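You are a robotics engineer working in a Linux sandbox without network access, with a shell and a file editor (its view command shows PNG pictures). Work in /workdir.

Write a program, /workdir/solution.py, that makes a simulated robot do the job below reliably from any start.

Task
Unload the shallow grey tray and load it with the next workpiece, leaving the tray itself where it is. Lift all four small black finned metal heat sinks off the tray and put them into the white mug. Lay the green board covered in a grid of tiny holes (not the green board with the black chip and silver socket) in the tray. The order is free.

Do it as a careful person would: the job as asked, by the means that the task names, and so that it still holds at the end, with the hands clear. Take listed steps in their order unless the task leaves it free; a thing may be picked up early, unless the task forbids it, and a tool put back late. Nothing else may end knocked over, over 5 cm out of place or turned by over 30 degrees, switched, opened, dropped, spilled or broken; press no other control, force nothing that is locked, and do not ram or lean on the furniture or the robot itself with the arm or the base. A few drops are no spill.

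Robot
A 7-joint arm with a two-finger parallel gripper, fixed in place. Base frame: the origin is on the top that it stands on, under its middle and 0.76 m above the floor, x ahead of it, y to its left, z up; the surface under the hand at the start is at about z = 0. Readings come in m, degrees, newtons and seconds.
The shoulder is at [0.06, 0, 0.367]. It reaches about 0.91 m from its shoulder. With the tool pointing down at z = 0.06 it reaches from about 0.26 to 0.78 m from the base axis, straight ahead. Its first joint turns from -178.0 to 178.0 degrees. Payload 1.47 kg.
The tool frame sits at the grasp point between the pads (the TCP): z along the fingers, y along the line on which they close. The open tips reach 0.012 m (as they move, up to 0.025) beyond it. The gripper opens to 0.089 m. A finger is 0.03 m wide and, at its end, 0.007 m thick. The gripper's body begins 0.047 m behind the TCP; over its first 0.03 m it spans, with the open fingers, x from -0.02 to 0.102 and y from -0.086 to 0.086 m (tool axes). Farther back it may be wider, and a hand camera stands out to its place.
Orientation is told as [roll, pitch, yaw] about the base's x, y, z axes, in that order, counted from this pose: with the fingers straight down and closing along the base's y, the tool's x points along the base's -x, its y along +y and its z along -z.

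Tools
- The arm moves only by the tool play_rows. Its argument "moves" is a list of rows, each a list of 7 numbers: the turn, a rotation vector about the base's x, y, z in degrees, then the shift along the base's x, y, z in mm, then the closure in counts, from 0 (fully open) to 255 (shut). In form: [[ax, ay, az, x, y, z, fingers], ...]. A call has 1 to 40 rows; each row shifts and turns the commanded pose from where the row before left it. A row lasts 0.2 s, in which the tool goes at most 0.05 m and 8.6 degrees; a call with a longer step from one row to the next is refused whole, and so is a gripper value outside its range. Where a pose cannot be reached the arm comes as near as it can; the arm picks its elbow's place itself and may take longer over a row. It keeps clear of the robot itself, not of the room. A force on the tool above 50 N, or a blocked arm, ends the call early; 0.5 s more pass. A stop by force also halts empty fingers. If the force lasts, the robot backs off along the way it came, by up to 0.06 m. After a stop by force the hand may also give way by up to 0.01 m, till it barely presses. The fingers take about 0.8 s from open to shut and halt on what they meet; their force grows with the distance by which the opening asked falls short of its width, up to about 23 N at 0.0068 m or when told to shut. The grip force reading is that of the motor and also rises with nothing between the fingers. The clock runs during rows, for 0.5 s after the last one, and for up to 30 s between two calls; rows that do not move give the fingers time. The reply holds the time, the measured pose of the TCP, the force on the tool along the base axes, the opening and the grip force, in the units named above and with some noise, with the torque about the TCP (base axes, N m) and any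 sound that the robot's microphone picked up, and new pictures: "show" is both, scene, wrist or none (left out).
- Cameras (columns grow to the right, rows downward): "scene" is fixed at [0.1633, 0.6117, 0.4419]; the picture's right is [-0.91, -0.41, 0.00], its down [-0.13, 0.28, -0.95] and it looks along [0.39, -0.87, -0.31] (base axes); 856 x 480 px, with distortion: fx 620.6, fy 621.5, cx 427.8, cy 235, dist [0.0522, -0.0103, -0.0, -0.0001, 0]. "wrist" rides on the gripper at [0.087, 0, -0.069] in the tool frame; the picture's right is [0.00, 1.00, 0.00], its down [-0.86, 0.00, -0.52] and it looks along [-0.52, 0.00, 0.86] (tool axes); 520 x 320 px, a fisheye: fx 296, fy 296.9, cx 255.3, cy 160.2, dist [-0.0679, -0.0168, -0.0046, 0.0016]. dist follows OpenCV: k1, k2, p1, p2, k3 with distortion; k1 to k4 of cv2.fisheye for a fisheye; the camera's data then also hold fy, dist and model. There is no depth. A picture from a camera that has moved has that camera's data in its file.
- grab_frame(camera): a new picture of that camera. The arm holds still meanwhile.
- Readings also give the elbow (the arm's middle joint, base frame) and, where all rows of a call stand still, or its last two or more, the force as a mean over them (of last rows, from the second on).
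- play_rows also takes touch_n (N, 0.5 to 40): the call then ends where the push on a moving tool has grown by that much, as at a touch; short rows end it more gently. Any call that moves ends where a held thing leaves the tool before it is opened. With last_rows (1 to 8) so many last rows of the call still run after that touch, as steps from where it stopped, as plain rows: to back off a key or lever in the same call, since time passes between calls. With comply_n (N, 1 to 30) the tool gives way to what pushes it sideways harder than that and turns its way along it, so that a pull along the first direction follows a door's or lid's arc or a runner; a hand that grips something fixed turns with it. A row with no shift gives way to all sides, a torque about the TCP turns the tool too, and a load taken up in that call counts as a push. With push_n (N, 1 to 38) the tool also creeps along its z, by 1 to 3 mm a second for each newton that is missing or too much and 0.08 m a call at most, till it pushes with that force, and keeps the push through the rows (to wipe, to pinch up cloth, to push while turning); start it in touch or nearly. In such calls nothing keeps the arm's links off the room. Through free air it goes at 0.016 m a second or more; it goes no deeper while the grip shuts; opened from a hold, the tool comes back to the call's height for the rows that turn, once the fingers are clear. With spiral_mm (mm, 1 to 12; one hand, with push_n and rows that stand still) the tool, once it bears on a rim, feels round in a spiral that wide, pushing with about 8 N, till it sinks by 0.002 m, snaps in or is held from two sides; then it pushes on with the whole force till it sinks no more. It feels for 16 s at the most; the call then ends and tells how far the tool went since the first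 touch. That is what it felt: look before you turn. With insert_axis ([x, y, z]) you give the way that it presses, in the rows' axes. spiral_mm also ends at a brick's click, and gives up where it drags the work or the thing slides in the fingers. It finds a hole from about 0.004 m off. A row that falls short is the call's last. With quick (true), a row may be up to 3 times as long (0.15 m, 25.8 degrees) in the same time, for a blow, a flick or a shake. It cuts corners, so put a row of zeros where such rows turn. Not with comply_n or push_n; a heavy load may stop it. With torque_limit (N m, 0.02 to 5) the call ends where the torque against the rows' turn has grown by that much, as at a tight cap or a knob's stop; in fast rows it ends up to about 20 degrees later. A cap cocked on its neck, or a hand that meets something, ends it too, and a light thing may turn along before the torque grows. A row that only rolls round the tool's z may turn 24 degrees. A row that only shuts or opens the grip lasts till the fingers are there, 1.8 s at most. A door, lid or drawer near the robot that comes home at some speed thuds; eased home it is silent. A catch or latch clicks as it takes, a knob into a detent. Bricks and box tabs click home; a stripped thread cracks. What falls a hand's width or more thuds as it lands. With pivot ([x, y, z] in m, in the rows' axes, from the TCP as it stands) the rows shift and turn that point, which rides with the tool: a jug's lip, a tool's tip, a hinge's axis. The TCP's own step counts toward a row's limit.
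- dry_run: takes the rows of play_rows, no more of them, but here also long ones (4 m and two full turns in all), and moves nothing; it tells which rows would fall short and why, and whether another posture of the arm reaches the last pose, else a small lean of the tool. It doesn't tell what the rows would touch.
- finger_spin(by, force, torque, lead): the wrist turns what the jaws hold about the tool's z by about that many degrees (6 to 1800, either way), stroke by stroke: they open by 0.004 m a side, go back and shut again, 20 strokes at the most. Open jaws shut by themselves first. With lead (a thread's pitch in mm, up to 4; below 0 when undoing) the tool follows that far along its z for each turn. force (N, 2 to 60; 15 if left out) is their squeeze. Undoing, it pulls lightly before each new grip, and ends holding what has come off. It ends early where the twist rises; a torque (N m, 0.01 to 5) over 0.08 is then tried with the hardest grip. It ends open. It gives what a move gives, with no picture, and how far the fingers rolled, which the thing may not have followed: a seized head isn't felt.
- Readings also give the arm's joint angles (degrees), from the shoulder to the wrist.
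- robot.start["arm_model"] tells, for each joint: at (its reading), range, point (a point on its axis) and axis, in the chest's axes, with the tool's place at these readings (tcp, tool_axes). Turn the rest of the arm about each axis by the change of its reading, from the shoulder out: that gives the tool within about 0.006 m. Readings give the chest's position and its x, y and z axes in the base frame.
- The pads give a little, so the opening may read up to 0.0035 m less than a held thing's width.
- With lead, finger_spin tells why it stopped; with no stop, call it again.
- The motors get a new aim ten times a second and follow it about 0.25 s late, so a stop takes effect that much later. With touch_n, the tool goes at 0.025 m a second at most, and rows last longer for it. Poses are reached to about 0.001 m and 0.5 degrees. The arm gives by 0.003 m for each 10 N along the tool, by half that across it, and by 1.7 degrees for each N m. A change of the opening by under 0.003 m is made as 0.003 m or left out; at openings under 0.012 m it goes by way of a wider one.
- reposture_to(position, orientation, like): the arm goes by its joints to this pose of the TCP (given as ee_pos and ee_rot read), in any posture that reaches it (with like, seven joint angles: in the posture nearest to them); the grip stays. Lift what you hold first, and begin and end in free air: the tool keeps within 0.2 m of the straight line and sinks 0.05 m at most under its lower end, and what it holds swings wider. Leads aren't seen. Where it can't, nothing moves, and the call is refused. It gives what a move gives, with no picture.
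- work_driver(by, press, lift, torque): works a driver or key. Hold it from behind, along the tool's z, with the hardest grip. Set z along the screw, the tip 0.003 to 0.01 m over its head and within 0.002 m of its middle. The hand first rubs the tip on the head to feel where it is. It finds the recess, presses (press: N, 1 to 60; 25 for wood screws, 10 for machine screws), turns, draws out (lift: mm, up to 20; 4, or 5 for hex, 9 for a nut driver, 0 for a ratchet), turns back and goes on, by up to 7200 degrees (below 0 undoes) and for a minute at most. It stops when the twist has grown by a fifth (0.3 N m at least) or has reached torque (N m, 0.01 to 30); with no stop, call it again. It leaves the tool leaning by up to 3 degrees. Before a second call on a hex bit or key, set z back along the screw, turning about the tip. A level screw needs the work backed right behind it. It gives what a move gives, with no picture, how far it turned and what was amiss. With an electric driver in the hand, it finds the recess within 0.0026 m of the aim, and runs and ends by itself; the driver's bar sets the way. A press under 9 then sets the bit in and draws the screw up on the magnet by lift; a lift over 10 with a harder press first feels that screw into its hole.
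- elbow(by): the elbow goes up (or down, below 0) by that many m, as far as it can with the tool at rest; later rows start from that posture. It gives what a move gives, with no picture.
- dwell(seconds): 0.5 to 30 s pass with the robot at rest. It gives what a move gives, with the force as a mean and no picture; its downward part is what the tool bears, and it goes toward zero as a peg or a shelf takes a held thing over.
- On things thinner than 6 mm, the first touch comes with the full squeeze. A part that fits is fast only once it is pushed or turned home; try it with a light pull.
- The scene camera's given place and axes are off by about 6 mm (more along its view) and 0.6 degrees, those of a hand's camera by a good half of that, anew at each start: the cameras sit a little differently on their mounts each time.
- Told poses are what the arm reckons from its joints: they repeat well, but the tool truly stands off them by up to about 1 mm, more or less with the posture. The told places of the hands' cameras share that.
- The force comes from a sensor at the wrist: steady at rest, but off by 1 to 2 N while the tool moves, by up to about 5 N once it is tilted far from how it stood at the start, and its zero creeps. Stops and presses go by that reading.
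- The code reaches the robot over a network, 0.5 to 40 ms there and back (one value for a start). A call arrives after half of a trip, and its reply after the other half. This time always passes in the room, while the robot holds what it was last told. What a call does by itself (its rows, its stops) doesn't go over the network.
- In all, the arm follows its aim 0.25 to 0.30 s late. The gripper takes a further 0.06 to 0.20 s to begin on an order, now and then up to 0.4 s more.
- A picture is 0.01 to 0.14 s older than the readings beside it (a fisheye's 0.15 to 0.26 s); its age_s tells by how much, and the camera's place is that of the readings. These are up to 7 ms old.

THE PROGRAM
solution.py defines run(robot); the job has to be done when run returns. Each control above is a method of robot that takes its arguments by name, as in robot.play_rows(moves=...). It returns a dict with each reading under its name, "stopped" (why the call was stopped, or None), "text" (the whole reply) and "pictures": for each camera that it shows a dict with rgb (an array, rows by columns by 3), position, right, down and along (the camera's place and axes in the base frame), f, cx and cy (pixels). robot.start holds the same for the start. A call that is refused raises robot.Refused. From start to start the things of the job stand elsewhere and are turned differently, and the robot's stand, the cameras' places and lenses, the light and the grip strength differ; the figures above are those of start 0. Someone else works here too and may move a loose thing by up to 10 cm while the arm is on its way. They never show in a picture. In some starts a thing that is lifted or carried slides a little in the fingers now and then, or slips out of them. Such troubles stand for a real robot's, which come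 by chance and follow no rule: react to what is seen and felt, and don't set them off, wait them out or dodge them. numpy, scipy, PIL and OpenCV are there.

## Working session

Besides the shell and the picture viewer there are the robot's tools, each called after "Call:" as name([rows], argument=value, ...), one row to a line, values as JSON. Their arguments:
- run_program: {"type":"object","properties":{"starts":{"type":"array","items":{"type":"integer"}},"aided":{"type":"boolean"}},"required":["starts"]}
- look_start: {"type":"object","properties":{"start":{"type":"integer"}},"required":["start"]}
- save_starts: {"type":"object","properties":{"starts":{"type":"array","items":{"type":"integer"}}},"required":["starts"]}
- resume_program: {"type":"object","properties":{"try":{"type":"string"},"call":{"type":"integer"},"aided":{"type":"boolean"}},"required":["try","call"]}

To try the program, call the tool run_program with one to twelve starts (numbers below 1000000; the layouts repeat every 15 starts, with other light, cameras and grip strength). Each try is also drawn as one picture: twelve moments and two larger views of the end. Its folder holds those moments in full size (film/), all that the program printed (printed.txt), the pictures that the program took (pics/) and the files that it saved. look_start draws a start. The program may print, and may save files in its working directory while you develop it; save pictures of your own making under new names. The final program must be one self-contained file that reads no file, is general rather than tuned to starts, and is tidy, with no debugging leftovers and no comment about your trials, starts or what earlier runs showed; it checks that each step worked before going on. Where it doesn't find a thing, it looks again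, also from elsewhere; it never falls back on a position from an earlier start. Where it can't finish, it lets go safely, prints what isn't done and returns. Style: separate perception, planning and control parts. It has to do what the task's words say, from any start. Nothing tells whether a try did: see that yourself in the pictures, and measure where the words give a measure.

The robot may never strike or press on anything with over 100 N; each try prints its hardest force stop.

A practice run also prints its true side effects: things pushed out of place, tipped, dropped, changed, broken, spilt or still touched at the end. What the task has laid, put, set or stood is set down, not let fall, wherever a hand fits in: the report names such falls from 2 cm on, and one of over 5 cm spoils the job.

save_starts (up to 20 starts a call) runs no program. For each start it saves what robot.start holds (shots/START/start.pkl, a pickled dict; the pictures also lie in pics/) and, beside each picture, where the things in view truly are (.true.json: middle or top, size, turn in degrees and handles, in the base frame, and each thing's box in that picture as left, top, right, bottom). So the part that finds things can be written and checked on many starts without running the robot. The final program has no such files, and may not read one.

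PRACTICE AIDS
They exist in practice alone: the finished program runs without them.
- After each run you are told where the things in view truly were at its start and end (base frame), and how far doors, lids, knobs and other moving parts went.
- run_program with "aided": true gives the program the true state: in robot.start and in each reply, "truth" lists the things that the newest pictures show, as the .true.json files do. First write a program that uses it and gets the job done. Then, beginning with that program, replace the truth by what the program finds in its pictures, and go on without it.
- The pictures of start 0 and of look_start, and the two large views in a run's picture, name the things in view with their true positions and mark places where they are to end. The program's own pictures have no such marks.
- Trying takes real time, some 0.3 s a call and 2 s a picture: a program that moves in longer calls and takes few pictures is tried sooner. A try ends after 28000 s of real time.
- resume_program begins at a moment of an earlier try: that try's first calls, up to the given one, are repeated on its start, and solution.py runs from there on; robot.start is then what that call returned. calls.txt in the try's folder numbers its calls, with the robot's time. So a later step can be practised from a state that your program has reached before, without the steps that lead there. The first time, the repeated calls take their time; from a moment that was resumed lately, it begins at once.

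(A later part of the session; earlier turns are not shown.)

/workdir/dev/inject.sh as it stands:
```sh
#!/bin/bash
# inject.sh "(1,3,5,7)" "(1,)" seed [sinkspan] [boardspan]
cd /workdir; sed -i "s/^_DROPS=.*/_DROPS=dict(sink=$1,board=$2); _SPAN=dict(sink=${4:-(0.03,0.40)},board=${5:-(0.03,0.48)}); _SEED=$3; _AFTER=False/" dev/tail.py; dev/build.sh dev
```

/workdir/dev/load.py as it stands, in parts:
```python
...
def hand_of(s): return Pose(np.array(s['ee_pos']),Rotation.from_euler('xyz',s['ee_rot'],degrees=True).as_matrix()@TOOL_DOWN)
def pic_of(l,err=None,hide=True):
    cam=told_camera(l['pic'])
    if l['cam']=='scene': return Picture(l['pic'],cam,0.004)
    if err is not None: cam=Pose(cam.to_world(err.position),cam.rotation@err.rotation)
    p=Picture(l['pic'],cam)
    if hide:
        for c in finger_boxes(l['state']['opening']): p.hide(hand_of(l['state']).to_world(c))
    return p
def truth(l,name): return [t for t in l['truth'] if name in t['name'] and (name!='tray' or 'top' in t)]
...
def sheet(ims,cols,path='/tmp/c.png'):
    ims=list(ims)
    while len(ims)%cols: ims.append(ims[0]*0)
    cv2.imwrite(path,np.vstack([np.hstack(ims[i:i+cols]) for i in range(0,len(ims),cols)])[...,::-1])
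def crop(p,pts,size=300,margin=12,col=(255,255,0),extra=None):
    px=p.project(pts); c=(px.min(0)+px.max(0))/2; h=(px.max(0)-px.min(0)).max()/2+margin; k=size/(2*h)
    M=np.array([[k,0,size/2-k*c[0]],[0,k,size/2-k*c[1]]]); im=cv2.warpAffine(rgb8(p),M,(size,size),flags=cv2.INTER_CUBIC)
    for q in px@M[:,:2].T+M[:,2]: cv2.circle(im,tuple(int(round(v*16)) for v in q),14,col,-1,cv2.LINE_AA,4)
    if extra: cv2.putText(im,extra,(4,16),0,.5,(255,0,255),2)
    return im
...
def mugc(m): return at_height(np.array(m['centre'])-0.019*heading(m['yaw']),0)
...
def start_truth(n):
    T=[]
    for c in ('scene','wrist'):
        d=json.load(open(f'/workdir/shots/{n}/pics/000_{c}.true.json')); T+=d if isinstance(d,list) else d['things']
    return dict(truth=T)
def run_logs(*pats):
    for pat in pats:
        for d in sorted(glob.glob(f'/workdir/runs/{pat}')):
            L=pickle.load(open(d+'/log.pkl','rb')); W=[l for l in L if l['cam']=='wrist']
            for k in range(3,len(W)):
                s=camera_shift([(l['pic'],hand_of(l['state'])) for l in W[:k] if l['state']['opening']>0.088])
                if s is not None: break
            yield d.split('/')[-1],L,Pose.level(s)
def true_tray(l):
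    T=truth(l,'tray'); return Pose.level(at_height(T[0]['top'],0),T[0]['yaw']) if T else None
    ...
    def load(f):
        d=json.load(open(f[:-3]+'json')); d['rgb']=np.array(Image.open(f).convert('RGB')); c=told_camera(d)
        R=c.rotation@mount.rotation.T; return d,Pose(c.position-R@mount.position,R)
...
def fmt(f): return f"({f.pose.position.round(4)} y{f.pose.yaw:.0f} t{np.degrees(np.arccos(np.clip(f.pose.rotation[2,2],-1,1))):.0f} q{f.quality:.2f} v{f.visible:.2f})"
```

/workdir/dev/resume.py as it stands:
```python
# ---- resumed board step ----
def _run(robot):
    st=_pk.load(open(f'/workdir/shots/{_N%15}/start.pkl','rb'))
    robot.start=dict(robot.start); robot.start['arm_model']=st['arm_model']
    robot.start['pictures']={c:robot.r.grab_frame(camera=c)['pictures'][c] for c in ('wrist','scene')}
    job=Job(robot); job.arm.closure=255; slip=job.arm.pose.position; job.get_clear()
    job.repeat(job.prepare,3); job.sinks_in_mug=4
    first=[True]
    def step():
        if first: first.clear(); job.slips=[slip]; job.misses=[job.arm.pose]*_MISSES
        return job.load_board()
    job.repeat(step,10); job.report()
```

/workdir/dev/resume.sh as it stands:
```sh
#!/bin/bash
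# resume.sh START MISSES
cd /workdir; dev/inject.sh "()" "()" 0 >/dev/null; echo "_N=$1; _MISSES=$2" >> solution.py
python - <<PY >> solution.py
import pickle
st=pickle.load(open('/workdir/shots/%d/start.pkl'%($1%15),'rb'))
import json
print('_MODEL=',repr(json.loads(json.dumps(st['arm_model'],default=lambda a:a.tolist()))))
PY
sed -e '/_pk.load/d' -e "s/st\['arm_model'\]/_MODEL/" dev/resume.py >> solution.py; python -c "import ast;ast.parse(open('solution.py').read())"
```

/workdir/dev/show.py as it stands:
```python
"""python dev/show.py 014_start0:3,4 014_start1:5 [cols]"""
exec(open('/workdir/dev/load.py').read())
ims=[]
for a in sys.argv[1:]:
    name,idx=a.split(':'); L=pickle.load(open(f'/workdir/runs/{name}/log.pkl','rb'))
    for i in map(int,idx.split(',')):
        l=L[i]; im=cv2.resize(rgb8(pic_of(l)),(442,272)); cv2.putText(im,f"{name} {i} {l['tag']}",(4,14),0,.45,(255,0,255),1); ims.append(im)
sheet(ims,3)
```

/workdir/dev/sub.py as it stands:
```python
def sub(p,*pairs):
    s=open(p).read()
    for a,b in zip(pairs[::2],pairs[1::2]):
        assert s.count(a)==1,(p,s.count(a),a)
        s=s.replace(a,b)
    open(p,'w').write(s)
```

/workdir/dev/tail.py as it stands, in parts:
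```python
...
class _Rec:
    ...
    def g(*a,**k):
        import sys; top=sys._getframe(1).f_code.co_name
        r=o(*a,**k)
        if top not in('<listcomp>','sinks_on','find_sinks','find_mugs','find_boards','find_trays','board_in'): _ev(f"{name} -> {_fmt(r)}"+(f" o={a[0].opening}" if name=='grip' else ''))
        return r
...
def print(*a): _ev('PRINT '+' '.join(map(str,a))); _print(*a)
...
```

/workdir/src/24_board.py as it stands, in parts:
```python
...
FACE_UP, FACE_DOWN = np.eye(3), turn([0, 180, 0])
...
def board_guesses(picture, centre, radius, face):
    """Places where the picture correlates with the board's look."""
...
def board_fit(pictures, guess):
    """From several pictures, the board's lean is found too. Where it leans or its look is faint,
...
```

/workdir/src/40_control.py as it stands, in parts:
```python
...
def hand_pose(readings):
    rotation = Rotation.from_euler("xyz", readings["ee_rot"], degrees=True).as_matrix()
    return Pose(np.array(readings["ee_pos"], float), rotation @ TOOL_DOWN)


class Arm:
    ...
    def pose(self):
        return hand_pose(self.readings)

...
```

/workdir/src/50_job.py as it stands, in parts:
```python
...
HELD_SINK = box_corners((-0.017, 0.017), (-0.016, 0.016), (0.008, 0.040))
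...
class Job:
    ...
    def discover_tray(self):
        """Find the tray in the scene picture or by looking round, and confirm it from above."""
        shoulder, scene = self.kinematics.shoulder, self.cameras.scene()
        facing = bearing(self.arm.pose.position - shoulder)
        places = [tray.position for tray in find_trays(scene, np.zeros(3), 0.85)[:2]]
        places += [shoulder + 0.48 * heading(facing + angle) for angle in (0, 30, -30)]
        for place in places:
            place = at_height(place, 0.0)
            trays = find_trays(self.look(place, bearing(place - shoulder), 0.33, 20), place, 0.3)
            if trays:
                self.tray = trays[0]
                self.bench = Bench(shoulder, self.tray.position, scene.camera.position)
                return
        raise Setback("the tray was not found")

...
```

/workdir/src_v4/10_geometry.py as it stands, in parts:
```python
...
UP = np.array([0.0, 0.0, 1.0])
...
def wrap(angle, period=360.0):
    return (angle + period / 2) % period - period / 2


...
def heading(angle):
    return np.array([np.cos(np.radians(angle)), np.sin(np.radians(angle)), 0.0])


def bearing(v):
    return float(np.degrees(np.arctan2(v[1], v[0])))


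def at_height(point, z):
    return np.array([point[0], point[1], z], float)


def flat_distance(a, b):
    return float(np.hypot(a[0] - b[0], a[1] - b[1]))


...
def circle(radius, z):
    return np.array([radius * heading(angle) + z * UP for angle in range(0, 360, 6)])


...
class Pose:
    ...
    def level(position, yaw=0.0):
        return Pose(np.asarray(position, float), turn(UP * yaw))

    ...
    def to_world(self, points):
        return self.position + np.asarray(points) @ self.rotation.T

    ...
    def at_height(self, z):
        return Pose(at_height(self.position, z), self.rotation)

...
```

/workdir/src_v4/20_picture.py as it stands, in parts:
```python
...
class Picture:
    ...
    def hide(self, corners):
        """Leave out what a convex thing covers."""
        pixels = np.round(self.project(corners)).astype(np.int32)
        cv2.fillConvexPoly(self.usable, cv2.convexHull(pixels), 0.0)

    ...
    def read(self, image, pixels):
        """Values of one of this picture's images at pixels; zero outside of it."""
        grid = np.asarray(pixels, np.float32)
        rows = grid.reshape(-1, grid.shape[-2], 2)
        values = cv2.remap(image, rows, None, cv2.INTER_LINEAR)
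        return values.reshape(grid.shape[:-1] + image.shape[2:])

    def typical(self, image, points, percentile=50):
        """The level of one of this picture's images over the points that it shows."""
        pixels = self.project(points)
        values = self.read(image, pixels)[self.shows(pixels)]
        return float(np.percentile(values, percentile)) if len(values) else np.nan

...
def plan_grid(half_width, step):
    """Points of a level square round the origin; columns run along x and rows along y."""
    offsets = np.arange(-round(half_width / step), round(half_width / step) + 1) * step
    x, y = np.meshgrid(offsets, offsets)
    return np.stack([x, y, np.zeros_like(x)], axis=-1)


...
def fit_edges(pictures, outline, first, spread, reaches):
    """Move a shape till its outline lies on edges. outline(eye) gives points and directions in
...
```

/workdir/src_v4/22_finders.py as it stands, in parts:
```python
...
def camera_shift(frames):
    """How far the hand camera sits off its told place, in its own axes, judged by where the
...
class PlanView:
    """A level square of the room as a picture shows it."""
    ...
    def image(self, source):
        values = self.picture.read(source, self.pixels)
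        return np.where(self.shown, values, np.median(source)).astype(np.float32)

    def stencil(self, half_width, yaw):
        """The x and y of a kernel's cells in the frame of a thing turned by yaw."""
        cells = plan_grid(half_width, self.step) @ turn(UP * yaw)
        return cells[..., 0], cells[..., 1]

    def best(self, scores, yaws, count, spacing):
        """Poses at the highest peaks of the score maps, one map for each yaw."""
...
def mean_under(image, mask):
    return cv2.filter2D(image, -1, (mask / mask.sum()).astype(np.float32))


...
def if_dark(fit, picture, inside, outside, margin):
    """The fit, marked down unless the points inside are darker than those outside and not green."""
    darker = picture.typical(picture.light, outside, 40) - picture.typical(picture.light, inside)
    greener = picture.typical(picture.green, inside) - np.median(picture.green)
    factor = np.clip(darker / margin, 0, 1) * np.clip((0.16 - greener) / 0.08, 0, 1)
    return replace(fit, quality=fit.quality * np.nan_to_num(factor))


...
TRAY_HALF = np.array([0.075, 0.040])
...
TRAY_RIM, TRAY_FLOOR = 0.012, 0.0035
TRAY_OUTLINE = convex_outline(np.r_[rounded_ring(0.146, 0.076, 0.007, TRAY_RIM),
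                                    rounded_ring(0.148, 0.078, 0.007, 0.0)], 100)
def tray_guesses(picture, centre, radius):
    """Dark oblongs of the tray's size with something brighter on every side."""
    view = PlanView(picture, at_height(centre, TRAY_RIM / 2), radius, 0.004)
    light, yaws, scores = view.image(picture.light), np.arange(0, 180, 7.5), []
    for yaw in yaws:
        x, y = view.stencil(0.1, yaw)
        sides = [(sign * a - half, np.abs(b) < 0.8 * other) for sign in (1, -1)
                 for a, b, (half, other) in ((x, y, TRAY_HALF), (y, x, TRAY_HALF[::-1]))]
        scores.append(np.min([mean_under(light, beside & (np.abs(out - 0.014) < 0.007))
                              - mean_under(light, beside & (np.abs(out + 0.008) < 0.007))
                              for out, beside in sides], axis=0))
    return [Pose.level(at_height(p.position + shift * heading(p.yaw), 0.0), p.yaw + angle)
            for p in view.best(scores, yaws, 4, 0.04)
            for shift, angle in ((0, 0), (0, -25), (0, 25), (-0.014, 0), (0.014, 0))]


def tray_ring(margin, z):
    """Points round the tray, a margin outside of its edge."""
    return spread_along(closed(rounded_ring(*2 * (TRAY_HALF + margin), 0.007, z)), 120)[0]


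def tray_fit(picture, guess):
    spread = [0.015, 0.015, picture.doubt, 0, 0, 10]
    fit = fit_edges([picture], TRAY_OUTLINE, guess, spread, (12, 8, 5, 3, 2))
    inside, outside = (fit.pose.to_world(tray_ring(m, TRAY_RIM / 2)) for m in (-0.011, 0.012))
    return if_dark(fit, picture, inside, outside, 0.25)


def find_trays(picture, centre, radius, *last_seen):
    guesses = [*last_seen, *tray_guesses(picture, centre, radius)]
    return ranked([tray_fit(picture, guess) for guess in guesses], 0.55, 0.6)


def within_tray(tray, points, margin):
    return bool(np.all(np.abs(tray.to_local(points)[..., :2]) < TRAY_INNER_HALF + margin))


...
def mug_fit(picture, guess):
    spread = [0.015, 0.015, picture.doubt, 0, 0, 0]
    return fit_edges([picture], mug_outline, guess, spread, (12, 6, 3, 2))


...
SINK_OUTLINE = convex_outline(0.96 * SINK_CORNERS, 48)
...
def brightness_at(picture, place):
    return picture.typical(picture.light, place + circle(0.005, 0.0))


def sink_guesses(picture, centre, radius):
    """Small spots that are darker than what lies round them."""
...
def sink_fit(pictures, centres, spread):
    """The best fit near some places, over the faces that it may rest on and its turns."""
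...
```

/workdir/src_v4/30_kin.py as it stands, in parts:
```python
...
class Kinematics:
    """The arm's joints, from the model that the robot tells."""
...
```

```bash
cd /workdir && cut -c1-250 runs/026_start206/events.txt | head -30; python dev/show.py 026_start206:0,1,2,3,4,5,6,7
```

```text
[2 t465 p0] find_trays -> [P(0.5505,0.4385,0.0013 y51 t0)]
[7 t473 p1] find_trays -> []
[10 t476 p2] find_trays -> []
[13 t480 p3] camera_shift -> [0.0002 0.0042 0.0019]
[13 t480 p3] find_trays -> []
[16 t484 p4] find_trays -> []
[16 t484 p4] PRINT Setback: the tray was not found.
[17 t484 p5] find_trays -> []
[20 t488 p6] find_trays -> []
[23 t491 p7] find_trays -> []
[24 t494 p7] play_rows stopped in row 10: the arm was blocked (forearm on something outside); at [0.498 0.103 0.222] o=0.0887 elbow [0.1  0.06 0.65]
[24 t494 p7] PRINT Setback: the arm was stopped: stopped in row 10: the arm was blocked (forearm on something outside); the commanded pose is now the measured one.
[25 t494 p8] find_trays -> []
[26 t496 p8] play_rows stopped in row 2: the arm was blocked; the commanded pose is now the m at [0.499 0.104 0.22 ] o=0.0887 elbow [0.1  0.07 0.65]
[26 t496 p8] PRINT Setback: the arm was stopped: stopped in row 2: the arm was blocked; the commanded pose is now the measured one.
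[26 t496 p8] Traceback (most recent call last):
  File "solution.py", line 1679, in run
    try: _run(_Rec(robot))
         ~~~~^^^^^^^^^^^^^
  File "solution.py", line 1695, in _run
    job.repeat(step,10); job.report()
    ~~~~~~~~~~^^^^^^^^^
  File "solution.py", line 1564, in repeat
    if not step():
           ~~~~^^
  File "solution.py", line 1694, in step
    return job.load_board()
           ~~~~~~~~~~~~~~^^
  File "solution.py", line 1542, in load_board
    picture = self.look_at_tray()
```

View /tmp/c.png

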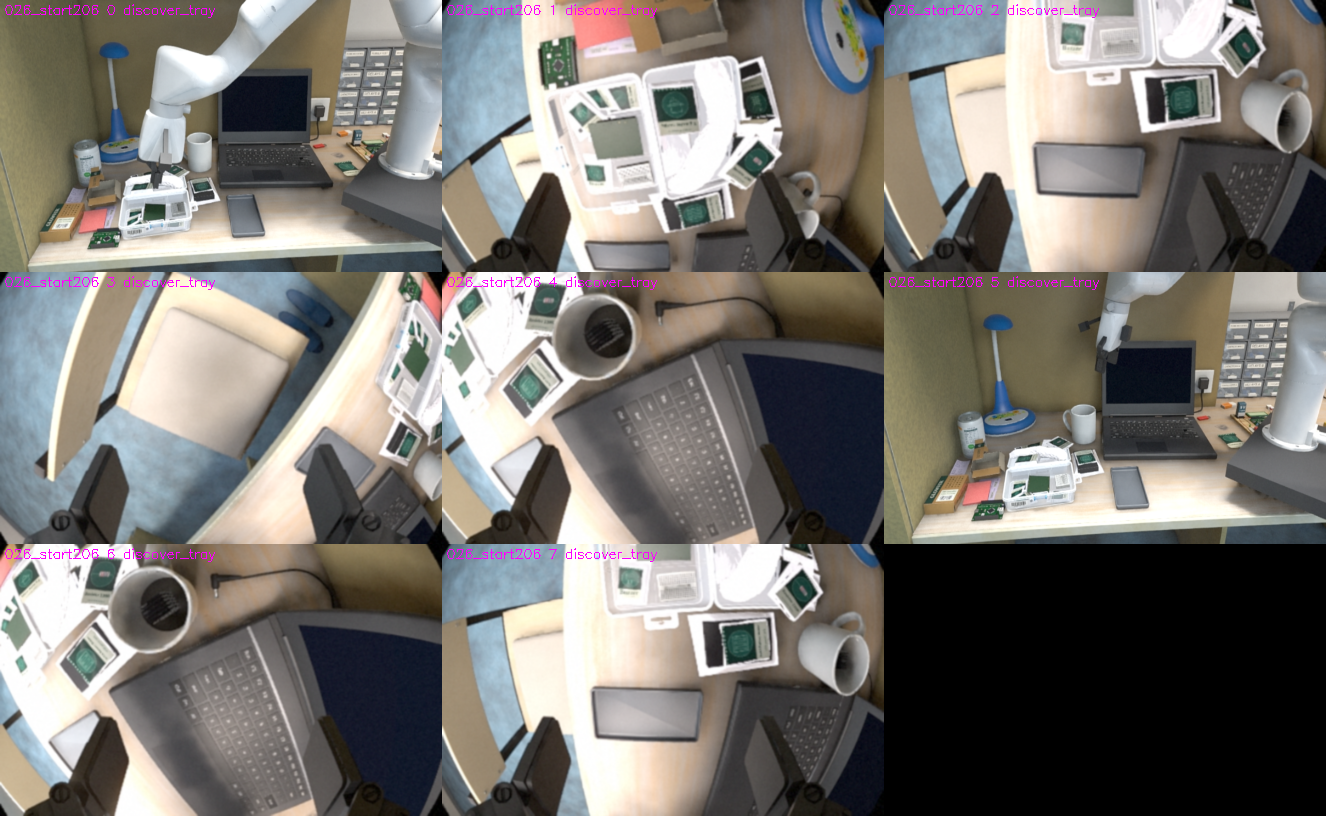

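```bash
cd /workdir && cat > /tmp/t.py <<'EOF'
exec(open('dev/load.py').read())
L=pickle.load(open('runs/026_start206/log.pkl','rb'))
tr=true_tray(L[2])
ims=[]
for i in (0,2,5,7):
    p=pic_of(L[i]); 
    G=tray_guesses(p,tr.position if L[i]['cam']!='scene' else np.zeros(3),0.3 if L[i]['cam']!='scene' else 0.85)
    print(i,'nearest guess',min(flat_distance(g.position,tr.position) for g in G))
    f=fit_edges([p],TRAY_OUTLINE,tr,[0.015,0.015,0.004,0,0,10],(12,8,5,3,2)); print(fmt(f),fmt(tray_fit(p,tr)))
    print('   light at margins',[(m,round(p.typical(p.light,f.pose.to_world(tray_ring(m,z))),2)) for m,z in ((-0.02,0.004),(-0.011,0.006),(-0.007,0.006),(-0.004,0.010),(-0.002,0.012),(-0.002,0.006),(0.003,0.006),(0.012,0.006))], p.typical(p.light,f.pose.to_world(tray_ring(0.012,0.006)),40))
    ims.append(crop(p,f.pose.to_world(tray_ring(0.012,0.006))[::6],400))
sheet(ims,4)
EOF
python /tmp/t.py
cat > /tmp/t2.py <<'EOF'
exec(open('dev/load.py').read())
out=[]
for name,L,err in run_logs('015_*','016_*','017_*','018_*','020_*','021_*','022_*'):
    row=[]
    for i,l in enumerate(L):
        if l['tag'] not in('discover_tray','look_at_tray','aim_at_tray') or (i>40 and l['tag']!='look_at_tray') or i>60: continue
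        tr=true_tray(l)
        if tr is None: continue
        p=pic_of(l,err if l['cam']=='wrist' else None)
        f=fit_edges([p],TRAY_OUTLINE,tr,[0.015,0.015,p.doubt,0,0,10],(12,8,5,3,2))
        ring=lambda m,z:f.pose.to_world(tray_ring(m,z))
        o=p.typical(p.light,ring(0.012,0.006),40)
        out.append((name,i,l['tag'],l['cam'],f.quality,o-p.typical(p.light,ring(-0.011,0.006)),o-p.typical(p.light,ring(-0.004,0.008)),len(truth(l,'sink'))))
pickle.dump(out,open('/tmp/t2.pkl','wb'))
for tag,cam in (('discover_tray','scene'),('discover_tray','wrist'),('look_at_tray','wrist'),('aim_at_tray','wrist')):
    S=[o for o in out if o[2]==tag and o[3]==cam]
    print(tag,cam,len(S),'q',np.percentile([o[4] for o in S],[0,5,50]),'floor',np.percentile([o[5] for o in S],[0,1,5,50]),'wall',np.percentile([o[6] for o in S],[0,1,5,50]))
    print('   ',[(o[0],o[1],round(o[5],2)) for o in sorted(S,key=lambda o:o[5])[:5]])
EOF
python /tmp/t2.py
```

```text
0 nearest guess 0.22431765090907668
([0.344 0.319 0.01 ] y-44 t0 q0.75 v1.00) ([0.344 0.319 0.01 ] y-44 t0 q0.75 v1.00)
   light at margins [(-0.02, -1.05), (-0.011, -1.1), (-0.007, -1.07), (-0.004, -1.22), (-0.002, -1.14), (-0.002, -1.18), (0.003, -1.03), (0.012, -0.6)] -0.7348270416259766
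2 nearest guess 0.011638563478929454
([0.341 0.329 0.002] y-44 t0 q0.81 v1.00) ([0.339 0.328 0.   ] y-44 t0 q0.50 v1.00)
   light at margins [(-0.02, -0.66), (-0.011, -0.72), (-0.007, -0.78), (-0.004, -1.37), (-0.002, -0.77), (-0.002, -1.42), (0.003, -0.56), (0.012, -0.36)] -0.5596396923065186
5 nearest guess 0.18761800574870016
([0.343 0.32  0.011] y-44 t0 q0.85 v1.00) ([0.343 0.32  0.011] y-44 t0 q0.85 v1.00)
   light at margins [(-0.02, -0.73), (-0.011, -0.81), (-0.007, -0.83), (-0.004, -1.01), (-0.002, -0.89), (-0.002, -0.94), (0.003, -0.51), (0.012, -0.25)] -0.31332921981811523
7 nearest guess 0.14814811292180738
([0.341 0.329 0.002] y-44 t0 q0.87 v1.00) ([0.339 0.328 0.   ] y-44 t0 q0.76 v1.00)
   light at margins [(-0.02, -0.49), (-0.011, -0.58), (-0.007, -0.65), (-0.004, -1.3), (-0.002, -0.64), (-0.002, -1.27), (0.003, -0.4), (0.012, -0.21)] -0.36060628294944763
discover_tray scene 48 q [0.36 0.71 0.89] floor [0.228 0.361 0.576 0.682] wall [-0.225  0.113  0.531  0.748]
    [('017_start61', 0, 0.23), ('015_start19', 0, 0.51), ('015_start21', 0, 0.58), ('020_start128', 0, 0.58), ('016_start50', 0, 0.59)]
discover_tray wrist 48 q [0.82  0.834 0.88 ] floor [0.254 0.272 0.297 0.458] wall [0.851 0.869 0.903 1.09 ]
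    [('022_start206', 1, 0.25), ('017_start63', 1, 0.29), ('017_start50', 1, 0.3), ('018_start63', 1, 0.3), ('016_start50', 1, 0.31)]
look_at_tray wrist 502 q [0.75 0.82 0.92] floor [-0.142 -0.106  0.16   0.564] wall [0.459 0.513 0.639 0.97 ]
    [('016_start50', 55, -0.14), ('016_start50', 39, -0.12), ('016_start50', 59, -0.12), ('016_start50', 43, -0.11), ('016_start50', 35, -0.11)]
aim_at_tray wrist 19 q [0.645 0.672 0.831] floor [0.25  0.253 0.267 0.557] wall [0.622 0.622 0.622 0.807]
    [('022_start206', 32, 0.25), ('022_start210', 30, 0.27), ('020_start124', 30, 0.35), ('021_start203', 31, 0.43), ('018_start63', 30, 0.44)]
```

View /tmp/c.png

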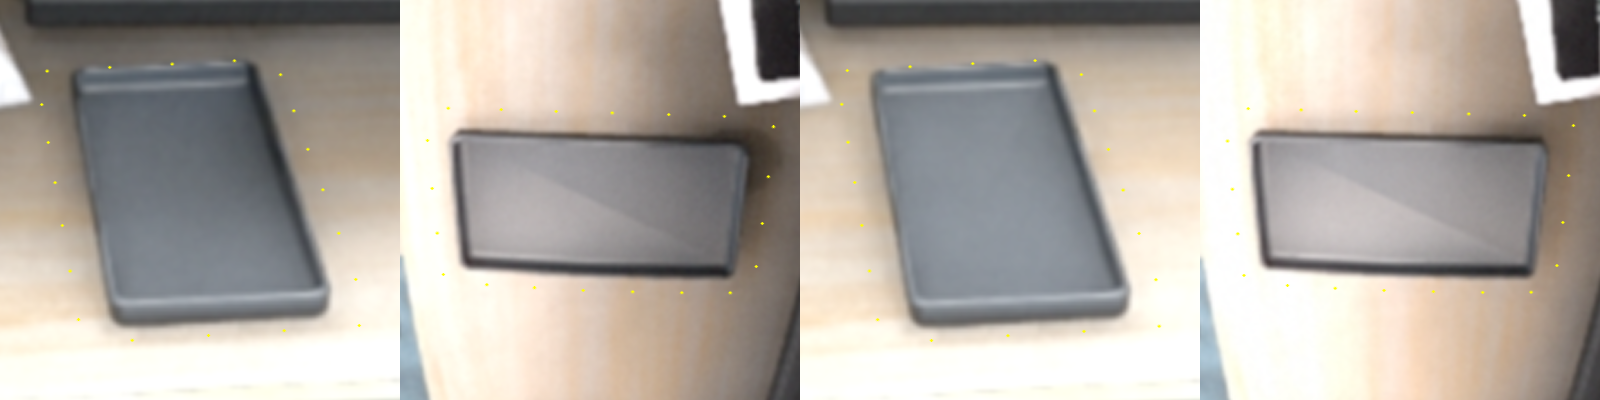

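```bash
cd /workdir && cat > /tmp/t3.py <<'EOF'
exec(open('dev/load.py').read())
import os
if not os.path.exists('/tmp/traypics.pkl'):
    S=[]
    for name,L,err in run_logs('013_*','015_*','016_*','017_*','018_*','020_*','021_*','022_*','024_*','026_*','027_*'):
        n=0
        for i,l in enumerate(L):
            if l['tag'] not in('discover_tray','look_at_tray'): continue
            tr=true_tray(l)
            if tr is None: continue
            if l['tag']=='look_at_tray':
                n+=1
                if n not in (1,6,7): continue
            S.append((name,i,l,(err.position,err.rotation)))
    for n in range(35):
        st=pickle.load(open(f'shots/{n}/start.pkl','rb'))
        S.append((f'shot{n}',0,dict(tag='discover_tray',cam='scene',pic=st['pictures']['scene'],truth=start_truth(n)['truth']),None))
    pickle.dump(S,open('/tmp/traypics.pkl','wb'))
S=pickle.load(open('/tmp/traypics.pkl','rb'))
if len(sys.argv)>2: exec(open(sys.argv[2]).read())
res={}
for name,i,l,err in S[int(sys.argv[1])::2]:
    tr=true_tray(l); scene=l['cam']=='scene'
    p=pic_of(l,None if scene else Pose(*err))
    fits=[tray_fit(p,g) for g in tray_guesses(p,np.zeros(3) if scene else tr.position+[0.04,0.03,0],0.85 if scene else 0.3)]
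    fits=[f for f in fits if f.visible>=0.6]
    good=[f.quality for f in fits if flat_distance(f.pose.position,tr.position)<(0.03 if scene else 0.007)]
    bad=[f.quality for f in fits if flat_distance(f.pose.position,tr.position)>0.04]
    near=[f.quality for f in fits if not scene and 0.007<=flat_distance(f.pose.position,tr.position)<=0.04]
    res.setdefault((l['tag'],l['cam']),[]).append((max(good,default=0),max(bad,default=0),max(near,default=0),name,i))
for k,v in res.items():
    print(k,len(v),'true',np.percentile([r[0] for r in v],[0,2,10,50]),'false',np.percentile([r[1] for r in v],[50,90,100]),'near',np.percentile([r[2] for r in v],[50,90,100]))
    print('    fails',[(r[3],r[4],*np.round(r[:3],2).tolist()) for r in v if r[0]<0.6 or r[0]<max(r[1:3])+0.03][:12])
EOF
export OMP_NUM_THREADS=1 OPENBLAS_NUM_THREADS=1; time (python /tmp/t3.py 0 > /tmp/o0; python /tmp/t3.py 1 >/tmp/o1); cat /tmp/o0 /tmp/o1
```

```text
('discover_tray', 'scene') 51 true [0.   0.   0.81 0.9 ] false [0.45 0.6  0.64] near [0. 0. 0.]
    fails [('026_start206', 0, 0.0, 0.61, 0.0), ('026_start206', 8, 0.0, 0.45, 0.0)]
('look_at_tray', 'wrist') 82 true [0.    0.816 0.881 0.92 ] false [0.275 0.358 0.42 ] near [0.695 0.73  0.81 ]
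    fails [('017_start63', 27, 0.0, 0.31, 0.63)]
('discover_tray', 'wrist') 34 true [0.    0.    0.803 0.865] false [0.37  0.438 0.5  ] near [0.175 0.72  0.76 ]
    fails [('026_start206', 2, 0.0, 0.32, 0.0), ('026_start206', 4, 0.0, 0.48, 0.0), ('026_start206', 6, 0.0, 0.42, 0.0)]
('discover_tray', 'wrist') 34 true [0.    0.    0.816 0.87 ] false [0.403 0.475 0.537] near [0.235 0.73  0.75 ]
    fails [('026_start206', 1, 0.0, 0.49, 0.0), ('026_start206', 3, 0.0, 0.5, 0.0), ('026_start206', 7, 0.0, 0.35, 0.0)]
('discover_tray', 'scene') 49 true [0.    0.586 0.816 0.91 ] false [0.44  0.532 0.59 ] near [0. 0. 0.]
    fails [('026_start206', 5, 0.0, 0.44, 0.0)]
('look_at_tray', 'wrist') 83 true [0.82  0.836 0.882 0.93 ] false [0.3   0.36  0.505] near [0.68 0.72 0.78]
    fails []
real	4m8.766s
user	4m3.578s
sys	0m2.536s
```

```bash
cd /workdir && cat > /tmp/v1.py <<'EOF'
def tray_guesses(picture, centre, radius):
    """Oblongs of the tray's size whose sides are darker than what lies outside of them."""
    view = PlanView(picture, at_height(centre, TRAY_RIM * 0.75), radius, 0.004)
    light, darkest = (view.image(i) for i in (picture.light, cv2.erode(picture.light, np.ones((5, 5)))))
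    yaws, scores = np.arange(0, 180, 6), []
    for yaw in yaws:
        x, y = view.stencil(0.1, yaw)
        sides = [(sign * a - half, np.abs(b) < 0.8 * other) for sign in (1, -1)
                 for a, b, (half, other) in ((x, y, TRAY_HALF), (y, x, TRAY_HALF[::-1]))]
        scores.append(np.min([mean_under(darkest, beside & (np.abs(out - 0.016) < 0.006))
                              - mean_under(darkest, beside & (np.abs(out + 0.004) < 0.004))
                              for out, beside in sides], axis=0))
    return [Pose.level(at_height(p.position + shift * heading(p.yaw), 0.0), p.yaw + angle)
            for p in view.best(scores, yaws, 4, 0.04)
            for shift, angle in ((0, 0), (0, -25), (0, 25), (-0.014, 0), (0.014, 0))]


def tray_fit(picture, guess):
    """The tray is told by its dark walls, since its floor may shine."""
    spread = [0.015, 0.015, picture.doubt, 0, 0, 10]
    fit = fit_edges([picture], TRAY_OUTLINE, guess, spread, (12, 8, 5, 3, 2))
    inside, outside = (fit.pose.to_world(tray_ring(m, 0.008)) for m in (-0.004, 0.012))
    return if_dark(fit, picture, inside, outside, 0.4)
EOF
export OMP_NUM_THREADS=1 OPENBLAS_NUM_THREADS=1; time (python /tmp/t3.py 0 /tmp/v1.py > /tmp/o0 & python /tmp/t3.py 1 /tmp/v1.py >/tmp/o1; wait); cat /tmp/o0 /tmp/o1
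```

```text
('discover_tray', 'scene') 51 true [0.  0.  0.8 0.9] false [0.375 0.486 0.59 ] near [0. 0. 0.]
    fails [('026_start206', 0, 0.0, 0.33, 0.0), ('026_start206', 8, 0.0, 0.44, 0.0)]
('look_at_tray', 'wrist') 82 true [0.81  0.826 0.871 0.92 ] false [0.153 0.307 0.39 ] near [0.7  0.73 0.76]
    fails []
('discover_tray', 'wrist') 34 true [0.   0.   0.8  0.87] false [0.292 0.47  0.55 ] near [0.075 0.72  0.75 ]
    fails [('026_start206', 4, 0.0, 0.47, 0.0), ('026_start206', 6, 0.0, 0.26, 0.0)]
('discover_tray', 'wrist') 34 true [0.    0.519 0.83  0.875] false [0.289 0.455 0.55 ] near [0.127 0.717 0.76 ]
    fails [('026_start206', 3, 0.0, 0.25, 0.0)]
('discover_tray', 'scene') 49 true [0.   0.   0.81 0.91] false [0.417 0.518 0.565] near [0. 0. 0.]
    fails [('024_start225', 0, 0.0, 0.26, 0.0), ('026_start206', 5, 0.0, 0.48, 0.0), ('027_start203', 0, 0.0, 0.41, 0.0)]
('look_at_tray', 'wrist') 83 true [0.82  0.836 0.88  0.93 ] false [0.152 0.32  0.505] near [0.68 0.72 0.76]
    fails []
real	2m32.436s
user	4m55.960s
sys	0m1.720s
```

```bash
cd /workdir && cat > /tmp/t4.py <<'EOF'
exec(open('dev/load.py').read())
S=pickle.load(open('/tmp/traypics.pkl','rb'))
def guesses(picture, centre, radius, z, er, outc, outw, inc, inw, mode, src):
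    view = PlanView(picture, at_height(centre, z), radius, 0.004)
    light, darkest = (view.image(i) for i in (picture.light, cv2.erode(picture.light, np.ones((er, er)))))
    yaws, scores = np.arange(0, 180, 7.5), []
    for yaw in yaws:
        x, y = view.stencil(0.11, yaw)
        sides = [(sign * a - half, np.abs(b) < 0.8 * other) for sign in (1, -1)
                 for a, b, (half, other) in ((x, y, TRAY_HALF), (y, x, TRAY_HALF[::-1]))]
        s=np.array([mean_under(light if src else darkest, beside & (np.abs(out - outc) < outw))
                              - mean_under(darkest, beside & (np.abs(out + inc) < inw))
                              for out, beside in sides])
        scores.append(s.min(0) if mode==0 else np.minimum(s,mode).mean(0))
    return view.best(scores, yaws, 12, 0.04)
V=[(0.006,1,0.014,0.007,0.008,0.007,0,1),(0.006,3,0.018,0.007,0.005,0.005,0,0),(0.006,3,0.018,0.007,0.005,0.005,0.6,0),(0.006,3,0.014,0.007,0.005,0.005,0.5,0),(0.006,1,0.014,0.007,0.004,0.004,0.5,0),(0.006,5,0.02,0.007,0.005,0.005,0.6,0)]
sel=[s for s in S if s[2]['tag']=='discover_tray' and not (s[0].startswith('026') and s[1] in (3,4,6,1))]
sel=[s for k,s in enumerate(sel) if s[0][:3] in('024','026','027') or k%3==0 or s[0] in ('017_start61','022_start206')]+[s for s in S if s[0] in('017_start63','016_start50') and s[2]['tag']=='look_at_tray']
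for v in V[int(sys.argv[1])::2]:
    R={'scene':[], 'wrist':[]}
    for name,i,l,err in sel:
        tr=true_tray(l); scene=l['cam']=='scene'
        p=pic_of(l,None if scene else Pose(*err))
        G=guesses(p,np.zeros(3) if scene else tr.position+[0.04,0.03,0],0.85 if scene else 0.3,*v)
        r=[k for k,g in enumerate(G) if flat_distance(g.position,tr.position)<(0.035 if scene else 0.02) and abs(wrap(g.yaw-tr.yaw,180))<30]
        R[l['cam']].append((r[0] if r else 99,name,i))
    print(v)
    for c in R: print('   ',c,len(R[c]),[r for r in R[c] if r[0]>0])
EOF
export OMP_NUM_THREADS=1 OPENBLAS_NUM_THREADS=1; time (python /tmp/t4.py 0 > /tmp/o0 & python /tmp/t4.py 1 >/tmp/o1; wait); cat /tmp/o0 /tmp/o1 | cut -c1-700
```

```text
(0.006, 1, 0.014, 0.007, 0.008, 0.007, 0, 1)
    scene 37 [(1, '015_start21', 0), (99, '022_start206', 0), (3, '024_start225', 0), (99, '026_start206', 0), (99, '026_start206', 5), (9, '026_start206', 8), (3, '027_start203', 0), (1, 'shot21', 0), (99, 'shot30', 0)]
    wrist 32 [(1, '016_start50', 1), (1, '022_start206', 1), (7, '026_start206', 2), (6, '026_start206', 7), (1, '027_start203', 1)]
(0.006, 3, 0.018, 0.007, 0.005, 0.005, 0.6, 0)
    scene 37 [(6, '013_start15', 0), (1, '015_start24', 0), (7, '016_start49', 0), (2, '017_start61', 0), (8, '017_start64', 0), (1, '022_start206', 0), (2, '024_start225', 0), (9, '026_start206', 0), (1, '026_start206', 5), (2, '027_start203', 0), (6, 'shot15', 0), (1, 'shot24', 0), (7, 'shot30', 0)]
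    wrist 32 [(6, '015_start25', 1), (1, '017_start61', 1), (2, '026_start206', 2), (5, '026_start206', 7)]
(0.006, 1, 0.014, 0.007, 0.004, 0.004, 0.5, 0)
    scene 37 [(4, '013_start15', 0), (1, '013_start4', 0), (1, '015_start21', 0), (1, '016_start49', 0), (1, '017_start64', 0), (2, '024_start225', 0), (2, '026_start206', 0), (5, '026_start206', 5), (5, '026_start206', 8), (4, 'shot15', 0), (1, 'shot21', 0), (7, 'shot30', 0)]
    wrist 32 [(1, '016_start50', 1), (8, '026_start206', 2), (6, '026_start206', 7), (1, '016_start50', 2)]
(0.006, 3, 0.018, 0.007, 0.005, 0.005, 0, 0)
    scene 37 [(7, '024_start225', 0), (99, '026_start206', 0), (11, '026_start206', 5), (1, '026_start206', 8), (4, '027_start203', 0)]
    wrist 32 [(1, '026_start206', 2), (3, '026_start206', 7)]
(0.006, 3, 0.014, 0.007, 0.005, 0.005, 0.5, 0)
    scene 37 [(1, '013_start0', 0), (7, '013_start15', 0), (4, '013_start7', 0), (1, '015_start1', 0), (2, '015_start24', 0), (4, '015_start27', 0), (99, '016_start49', 0), (1, '017_start61', 0), (99, '017_start64', 0), (1, '017_start90', 0), (1, '022_start206', 0), (5, '024_start225', 0), (9, '026_start206', 0), (7, '026_start206', 5), (6, '026_start206', 8), (2, '027_start203', 0), (1, 'shot0', 0), (4, 'shot6', 0), (8, 'shot15', 0), (2, 'shot24', 0), (3, 'shot27', 0), (11, 'shot30', 0)]
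    wrist 32 [(10, '015_start25', 1), (7, '026_start206', 2), (9, '026_start206', 7)]
(0.006, 5, 0.02, 0.007, 0.005, 0.005, 0.6, 0)
    scene 37 [(1, '013_start0', 0), (9, '013_start15', 0), (3, '013_start7', 0), (3, '015_start24', 0), (99, '016_start49', 0), (4, '017_start61', 0), (99, '017_start64', 0), (1, '022_start202', 0), (2, '022_start206', 0), (5, '024_start225', 0), (99, '026_start206', 0), (3, '026_start206', 5), (1, '026_start206', 8), (2, '027_start203', 0), (3, 'shot6', 0), (9, 'shot15', 0), (3, 'shot24', 0), (99, 'shot30', 0)]
    wrist 32 [(4, '013_start8', 1), (1, '015_start19', 1), (1, '015_start22', 1), (99, '015_start25', 1), (1, '016_start47', 1), (1, '017_start62', 1), (1, '021_start201', 1), (2, '026_start206', 2), (10, '026_start206', 7)]
real	3m23.353s
user	6m37.291s
sys	0m2.768s
```

```bash
cd /workdir && cat > /tmp/e.py <<'EOF'
exec(open('dev/sub.py').read())
sub('src/22_finders.py',
'''    """Dark oblongs of the tray's size with something brighter on every side."""
    view = PlanView(picture, at_height(centre, TRAY_RIM / 2), radius, 0.004)
    light, yaws, scores = view.image(picture.light), np.arange(0, 180, 7.5), []
    for yaw in yaws:
        x, y = view.stencil(0.1, yaw)
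''','''    """Dark-edged oblongs of the tray's size with something brighter on every side."""
    view = PlanView(picture, at_height(centre, TRAY_RIM / 2), radius, 0.004)
    light = view.image(cv2.erode(picture.light, np.ones((3, 3))))
    yaws, scores = np.arange(0, 180, 7.5), []
    for yaw in yaws:
        x, y = view.stencil(0.11, yaw)
''',
'np.abs(out - 0.014) < 0.007','np.abs(out - 0.018) < 0.007',
'np.abs(out + 0.008) < 0.007','np.abs(out + 0.005) < 0.005',
'view.best(scores, yaws, 4, 0.04)','view.best(scores, yaws, 6, 0.04)',
'''def tray_fit(picture, guess):
''','''def tray_fit(picture, guess):
    """The tray is told by its dark walls, since its floor may shine."""
''',
'''    inside, outside = (fit.pose.to_world(tray_ring(m, TRAY_RIM / 2)) for m in (-0.011, 0.012))
    return if_dark(fit, picture, inside, outside, 0.25)''',
'''    walls, outside = (fit.pose.to_world(tray_ring(margin, 0.008)) for margin in (-0.004, 0.012))
    return if_dark(fit, picture, walls, outside, 0.4)''')
sub('src/50_job.py',
"facing = bearing(self.arm.pose.position - shoulder)","facing = bearing(hand_pose(self.arm.robot.start).position - shoulder)")
EOF
python /tmp/e.py; export OMP_NUM_THREADS=1 OPENBLAS_NUM_THREADS=1; time (python /tmp/t3.py 0 > /tmp/o0 & python /tmp/t3.py 1 >/tmp/o1; wait); cat /tmp/o0 /tmp/o1
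python - <<'EOF'
exec(open('dev/load.py').read())
for n in range(15):
    st=pickle.load(open(f'shots/{n}/start.pkl','rb')); K=Kinematics(st); tr=true_tray(start_truth(n))
    print(n,np.round(st['ee_pos'],2),'facing',round(bearing(np.array(st['ee_pos'])-K.shoulder)),'tray',round(bearing(tr.position-K.shoulder)),round(flat_distance(tr.position,K.shoulder),2))
EOF
```

```text
('discover_tray', 'scene') 51 true [0.   0.73 0.81 0.9 ] false [0.43  0.508 0.65 ] near [0. 0. 0.]
    fails [('026_start206', 0, 0.0, 0.4, 0.0)]
('look_at_tray', 'wrist') 82 true [0.82  0.826 0.88  0.92 ] false [0.17  0.303 0.452] near [0.7  0.73 0.76]
    fails []
('discover_tray', 'wrist') 34 true [0.   0.   0.8  0.87] false [0.308 0.474 0.59 ] near [0.069 0.72  0.75 ]
    fails [('026_start206', 4, 0.0, 0.27, 0.0), ('026_start206', 6, 0.0, 0.26, 0.0)]
('discover_tray', 'wrist') 34 true [0.    0.519 0.83  0.87 ] false [0.38  0.508 0.58 ] near [0.245 0.727 0.74 ]
    fails [('026_start206', 3, 0.0, 0.5, 0.0)]
('discover_tray', 'scene') 49 true [0.    0.    0.808 0.91 ] false [0.43 0.55 0.61] near [0. 0. 0.]
    fails [('024_start225', 0, 0.0, 0.37, 0.0), ('026_start206', 5, 0.0, 0.46, 0.0)]
('look_at_tray', 'wrist') 83 true [0.82  0.836 0.88  0.93 ] false [0.167 0.336 0.505] near [0.68 0.71 0.76]
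    fails []
0 [ 0.66 -0.06  0.28] facing -5 tray -2 0.37
1 [0.23 0.47 0.39] facing 70 tray 49 0.44
2 [ 0.66 -0.05  0.28] facing -5 tray -1 0.47
3 [0.19 0.31 0.37] facing 67 tray 49 0.44
4 [ 0.26 -0.19  0.29] facing -43 tray -1 0.47
5 [0.04 0.46 0.31] facing 93 tray 49 0.44
6 [0.38 0.07 0.41] facing 13 tray -1 0.47
7 [0.31 0.28 0.31] facing 48 tray 49 0.44
8 [ 0.66 -0.05  0.28] facing -5 tray -1 0.47
9 [0.25 0.34 0.34] facing 60 tray 49 0.44
10 [ 0.34 -0.12  0.41] facing -23 tray -1 0.47
11 [0.52 0.39 0.28] facing 40 tray 49 0.44
12 [0.36 0.12 0.35] facing 21 tray -1 0.47
13 [0.41 0.21 0.38] facing 31 tray -1 0.47
14 [0.44 0.05 0.34] facing 8 tray -1 0.47
real	2m18.505s
user	4m30.276s
sys	0m1.428s
```

```bash
cd /workdir && python - <<'EOF'
exec(open('dev/sub.py').read())
sub('src/22_finders.py',"for guess in guesses], 0.55, 0.6)","for guess in guesses], 0.65, 0.6)")
EOF
cat > /tmp/a.py <<'EOF'
exec(open('dev/load.py').read())
out=[]
runs=sorted(d.split('/')[-1] for pat in ('015_*','016_*','017_*','018_*','020_*','021_*','022_*') for d in glob.glob('runs/'+pat))[int(sys.argv[1])::2]
for name,L,err in run_logs(*runs):
    W=[l for l in L if l['cam']=='wrist' and l['state']['opening']>0.088]
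    n=next(k for k in range(3,len(W)) if camera_shift([(l['pic'],hand_of(l['state'])) for l in W[:k]]) is not None)
    out.append(('frames',name,0,n))
    seen={}
    for i,l in enumerate(L[:45]):
        tag=l['tag']; seen[tag]=seen.get(tag,0)+1
        if tag=='look_at_tray':
            tr=true_tray(l); p=pic_of(l,err)
            if tr is None: continue
            S=[s for s in truth(l,'sink') if within_tray(tr,np.array(s['centre']),0) and s['centre'][2]<0.0125]
            floor = p.typical(p.light, tr.to_world(tray_ring(-0.011, TRAY_RIM / 2)), 60)
            if S and seen[tag] in (2,4):
                F=[sink_fit([p],[g.position],[0.004,0.004,0,0,0,12]) for g in sink_guesses(p,tr.position+0.0115*UP,0.1)]
                for s in S:
                    c=np.array(s['centre']); out.append(('sink q',name,i,max([f.quality for f in F if flat_distance(f.pose.position,c)<0.005],default=0)))
                    out.append(('sink black',name,i,floor-brightness_at(p,c)))
                    out.append(('sink dark',name,i,p.typical(p.light,c+circle(0.025,0),40)-brightness_at(p,c)))
            B=[b for b in truth(l,'perfor') if within_tray(tr,np.array(b['centre']),0) and b['centre'][2]<0.0115]
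            if B and 'b' not in seen:
                seen['b']=1
                F=[board_fit([p],g) for g in board_guesses(p,tr.position+0.0083*UP,0.05,FACE_UP)]; f=max(F,key=lambda f:f.quality)
                fl=p.typical(p.green,tr.to_world(tray_ring(-0.011,TRAY_FLOOR)),30)
                out.append(('laid q',name,i,f.quality)); out.append(('laid green',name,i,p.typical(p.green,f.pose.to_world(plan_grid(0.022,0.002)),30)-fl))
            if not S and not B and not truth(l,'perfor') and 'e' not in seen or (not S and not B and 'e' not in seen):
                seen['e']=1
                fl=p.typical(p.green,tr.to_world(tray_ring(-0.011,TRAY_FLOOR)),30)
                F=[board_fit([p],g) for face in (FACE_UP,FACE_DOWN) for g in board_guesses(p,tr.position+0.0083*UP,0.05,face)]; f=max(F,key=lambda f:f.quality)
                out.append(('-empty board q',name,i,-f.quality)); out.append(('-empty green',name,i,-(p.typical(p.green,f.pose.to_world(plan_grid(0.022,0.002)),30)-fl)))
                F=[sink_fit([p],[g.position],[0.004,0.004,0,0,0,12]) for g in sink_guesses(p,tr.position+0.0115*UP,0.1)]
                out.append(('-empty sink q',name,i,-max([f.quality for f in F if within_tray(tr,f.pose.position,0.006)],default=0)))
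        if tag in('aim_at_mug','put_sink_in_mug') and seen[tag] in (1,4):
            M=truth(l,'mug'); p=pic_of(l,err); p.hide(hand_of(l['state']).to_world(HELD_SINK))
            if M: out.append((tag,name,i,mug_fit(p,Pose.level(mugc(M[0]))).quality))
        if tag=='pick_sink' and seen[tag] in (1,2,4):
            p=pic_of(l,err); h=hand_of(l['state']); S=sorted(truth(l,'sink'),key=lambda s:flat_distance(s['centre'],h.to_world([0,0,0.045])))
            if S and flat_distance(S[0]['centre'],h.to_world([0,0,0.045]))<0.008 and S[0]['centre'][2]<0.0125:
                s=Pose.level(S[0]['centre'],S[0]['yaw'])
                fit = fit_edges([p], SINK_OUTLINE, s, [0.002, 0.002, 0, 0, 0, 3], (10, 6, 4, 2)); m=fit.pose.position
                out.append(('again q',name,i,fit.quality)); out.append(('again dark',name,i,p.typical(p.light,m+circle(0.025,0),40)-p.typical(p.light,m+circle(0.006,0))))
        if tag in('locate_board','pick_board') and seen[tag] in (1,2):
            B=truth(l,'perfor'); p=pic_of(l,err)
            if B:
                f=board_fit([p],Pose.level(np.array(B[0]['centre'])-0.002*UP,B[0]['yaw'])); out.append((tag+str(seen[tag]),name,i,f.quality))
pickle.dump(out,open(f'/tmp/a{sys.argv[1]}.pkl','wb'))
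EOF
export OMP_NUM_THREADS=1 OPENBLAS_NUM_THREADS=1; time (python /tmp/a.py 0 & python /tmp/a.py 1; wait); python - <<'EOF'
import pickle,numpy as np
R=pickle.load(open('/tmp/a0.pkl','rb'))+pickle.load(open('/tmp/a1.pkl','rb'))
for k in dict.fromkeys(r[0] for r in R):
    S=sorted([r for r in R if r[0]==k],key=lambda r:r[3])
    print(k,len(S),np.percentile([r[3] for r in S],[0,5,50,100]).round(2),[(r[1],r[2],round(float(r[3]),2)) for r in S[:3]])
EOF
```

```text
frames 48 [3. 3. 3. 3.] [('015_start1', 0, 3.0), ('015_start20', 0, 3.0), ('015_start22', 0, 3.0)]
sink q 298 [0.79 0.9  1.   1.  ] [('017_start75', 11, 0.79), ('017_start66', 15, 0.81), ('021_start210', 29, 0.81)]
sink black 298 [0.7  1.05 1.94 2.45] [('015_start21', 5, 0.7), ('021_start210', 5, 0.76), ('021_start210', 29, 0.77)]
sink dark 298 [0.9  1.18 1.49 1.98] [('015_start19', 5, 0.9), ('015_start25', 6, 0.99), ('017_start75', 11, 1.0)]
again q 132 [0.67 0.75 0.85 1.  ] [('017_start61', 11, 0.67), ('017_start61', 21, 0.67), ('017_start62', 6, 0.73)]
again dark 132 [0.47 1.15 1.55 2.21] [('017_start63', 8, 0.47), ('016_start50', 6, 0.93), ('017_start62', 11, 0.98)]
aim_at_mug 95 [0.69 0.74 0.83 0.97] [('020_start124', 7, 0.69), ('017_start90', 32, 0.71), ('015_start20', 8, 0.71)]
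put_sink_in_mug 91 [0.69 0.74 0.89 1.  ] [('017_start63', 30, 0.69), ('020_start124', 21, 0.71), ('017_start90', 14, 0.73)]
-empty board q 46 [-0.6  -0.59 -0.53 -0.37] [('021_start203', 23, -0.6), ('022_start203', 23, -0.59), ('016_start47', 22, -0.59)]
-empty green 46 [-0.02 -0.02 -0.    0.  ] [('016_start48', 23, -0.02), ('022_start202', 23, -0.02), ('015_start24', 21, -0.02)]
-empty sink q 46 [-1.   -0.31 -0.18 -0.1 ] [('017_start63', 20, -1.0), ('015_start1', 21, -0.35), ('021_start201', 21, -0.32)]
locate_board1 45 [0.85 0.86 0.88 0.9 ] [('016_start60', 26, 0.85), ('022_start210', 24, 0.85), ('016_start53', 23, 0.86)]
locate_board2 45 [0.79 0.81 0.87 0.89] [('018_start105', 24, 0.79), ('022_start210', 25, 0.8), ('016_start60', 27, 0.8)]
pick_board1 43 [0.76 0.78 0.83 0.88] [('018_start63', 28, 0.76), ('015_start26', 29, 0.78), ('020_start125', 28, 0.78)]
pick_board2 42 [0.81 0.82 0.85 0.87] [('018_start68', 29, 0.81), ('016_start53', 28, 0.81), ('015_start26', 30, 0.82)]
laid q 35 [0.61 0.64 0.73 0.81] [('018_start68', 31, 0.61), ('015_start24', 30, 0.63), ('015_start26', 32, 0.64)]
laid green 35 [0.12 0.13 0.18 0.22] [('022_start210', 31, 0.12), ('021_start202', 30, 0.13), ('015_start21', 33, 0.13)]
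real	1m49.808s
user	3m30.327s
sys	0m1.897s
```

```bash
cd /workdir && dev/resume.sh 206 2
```

```text
(no output)
```

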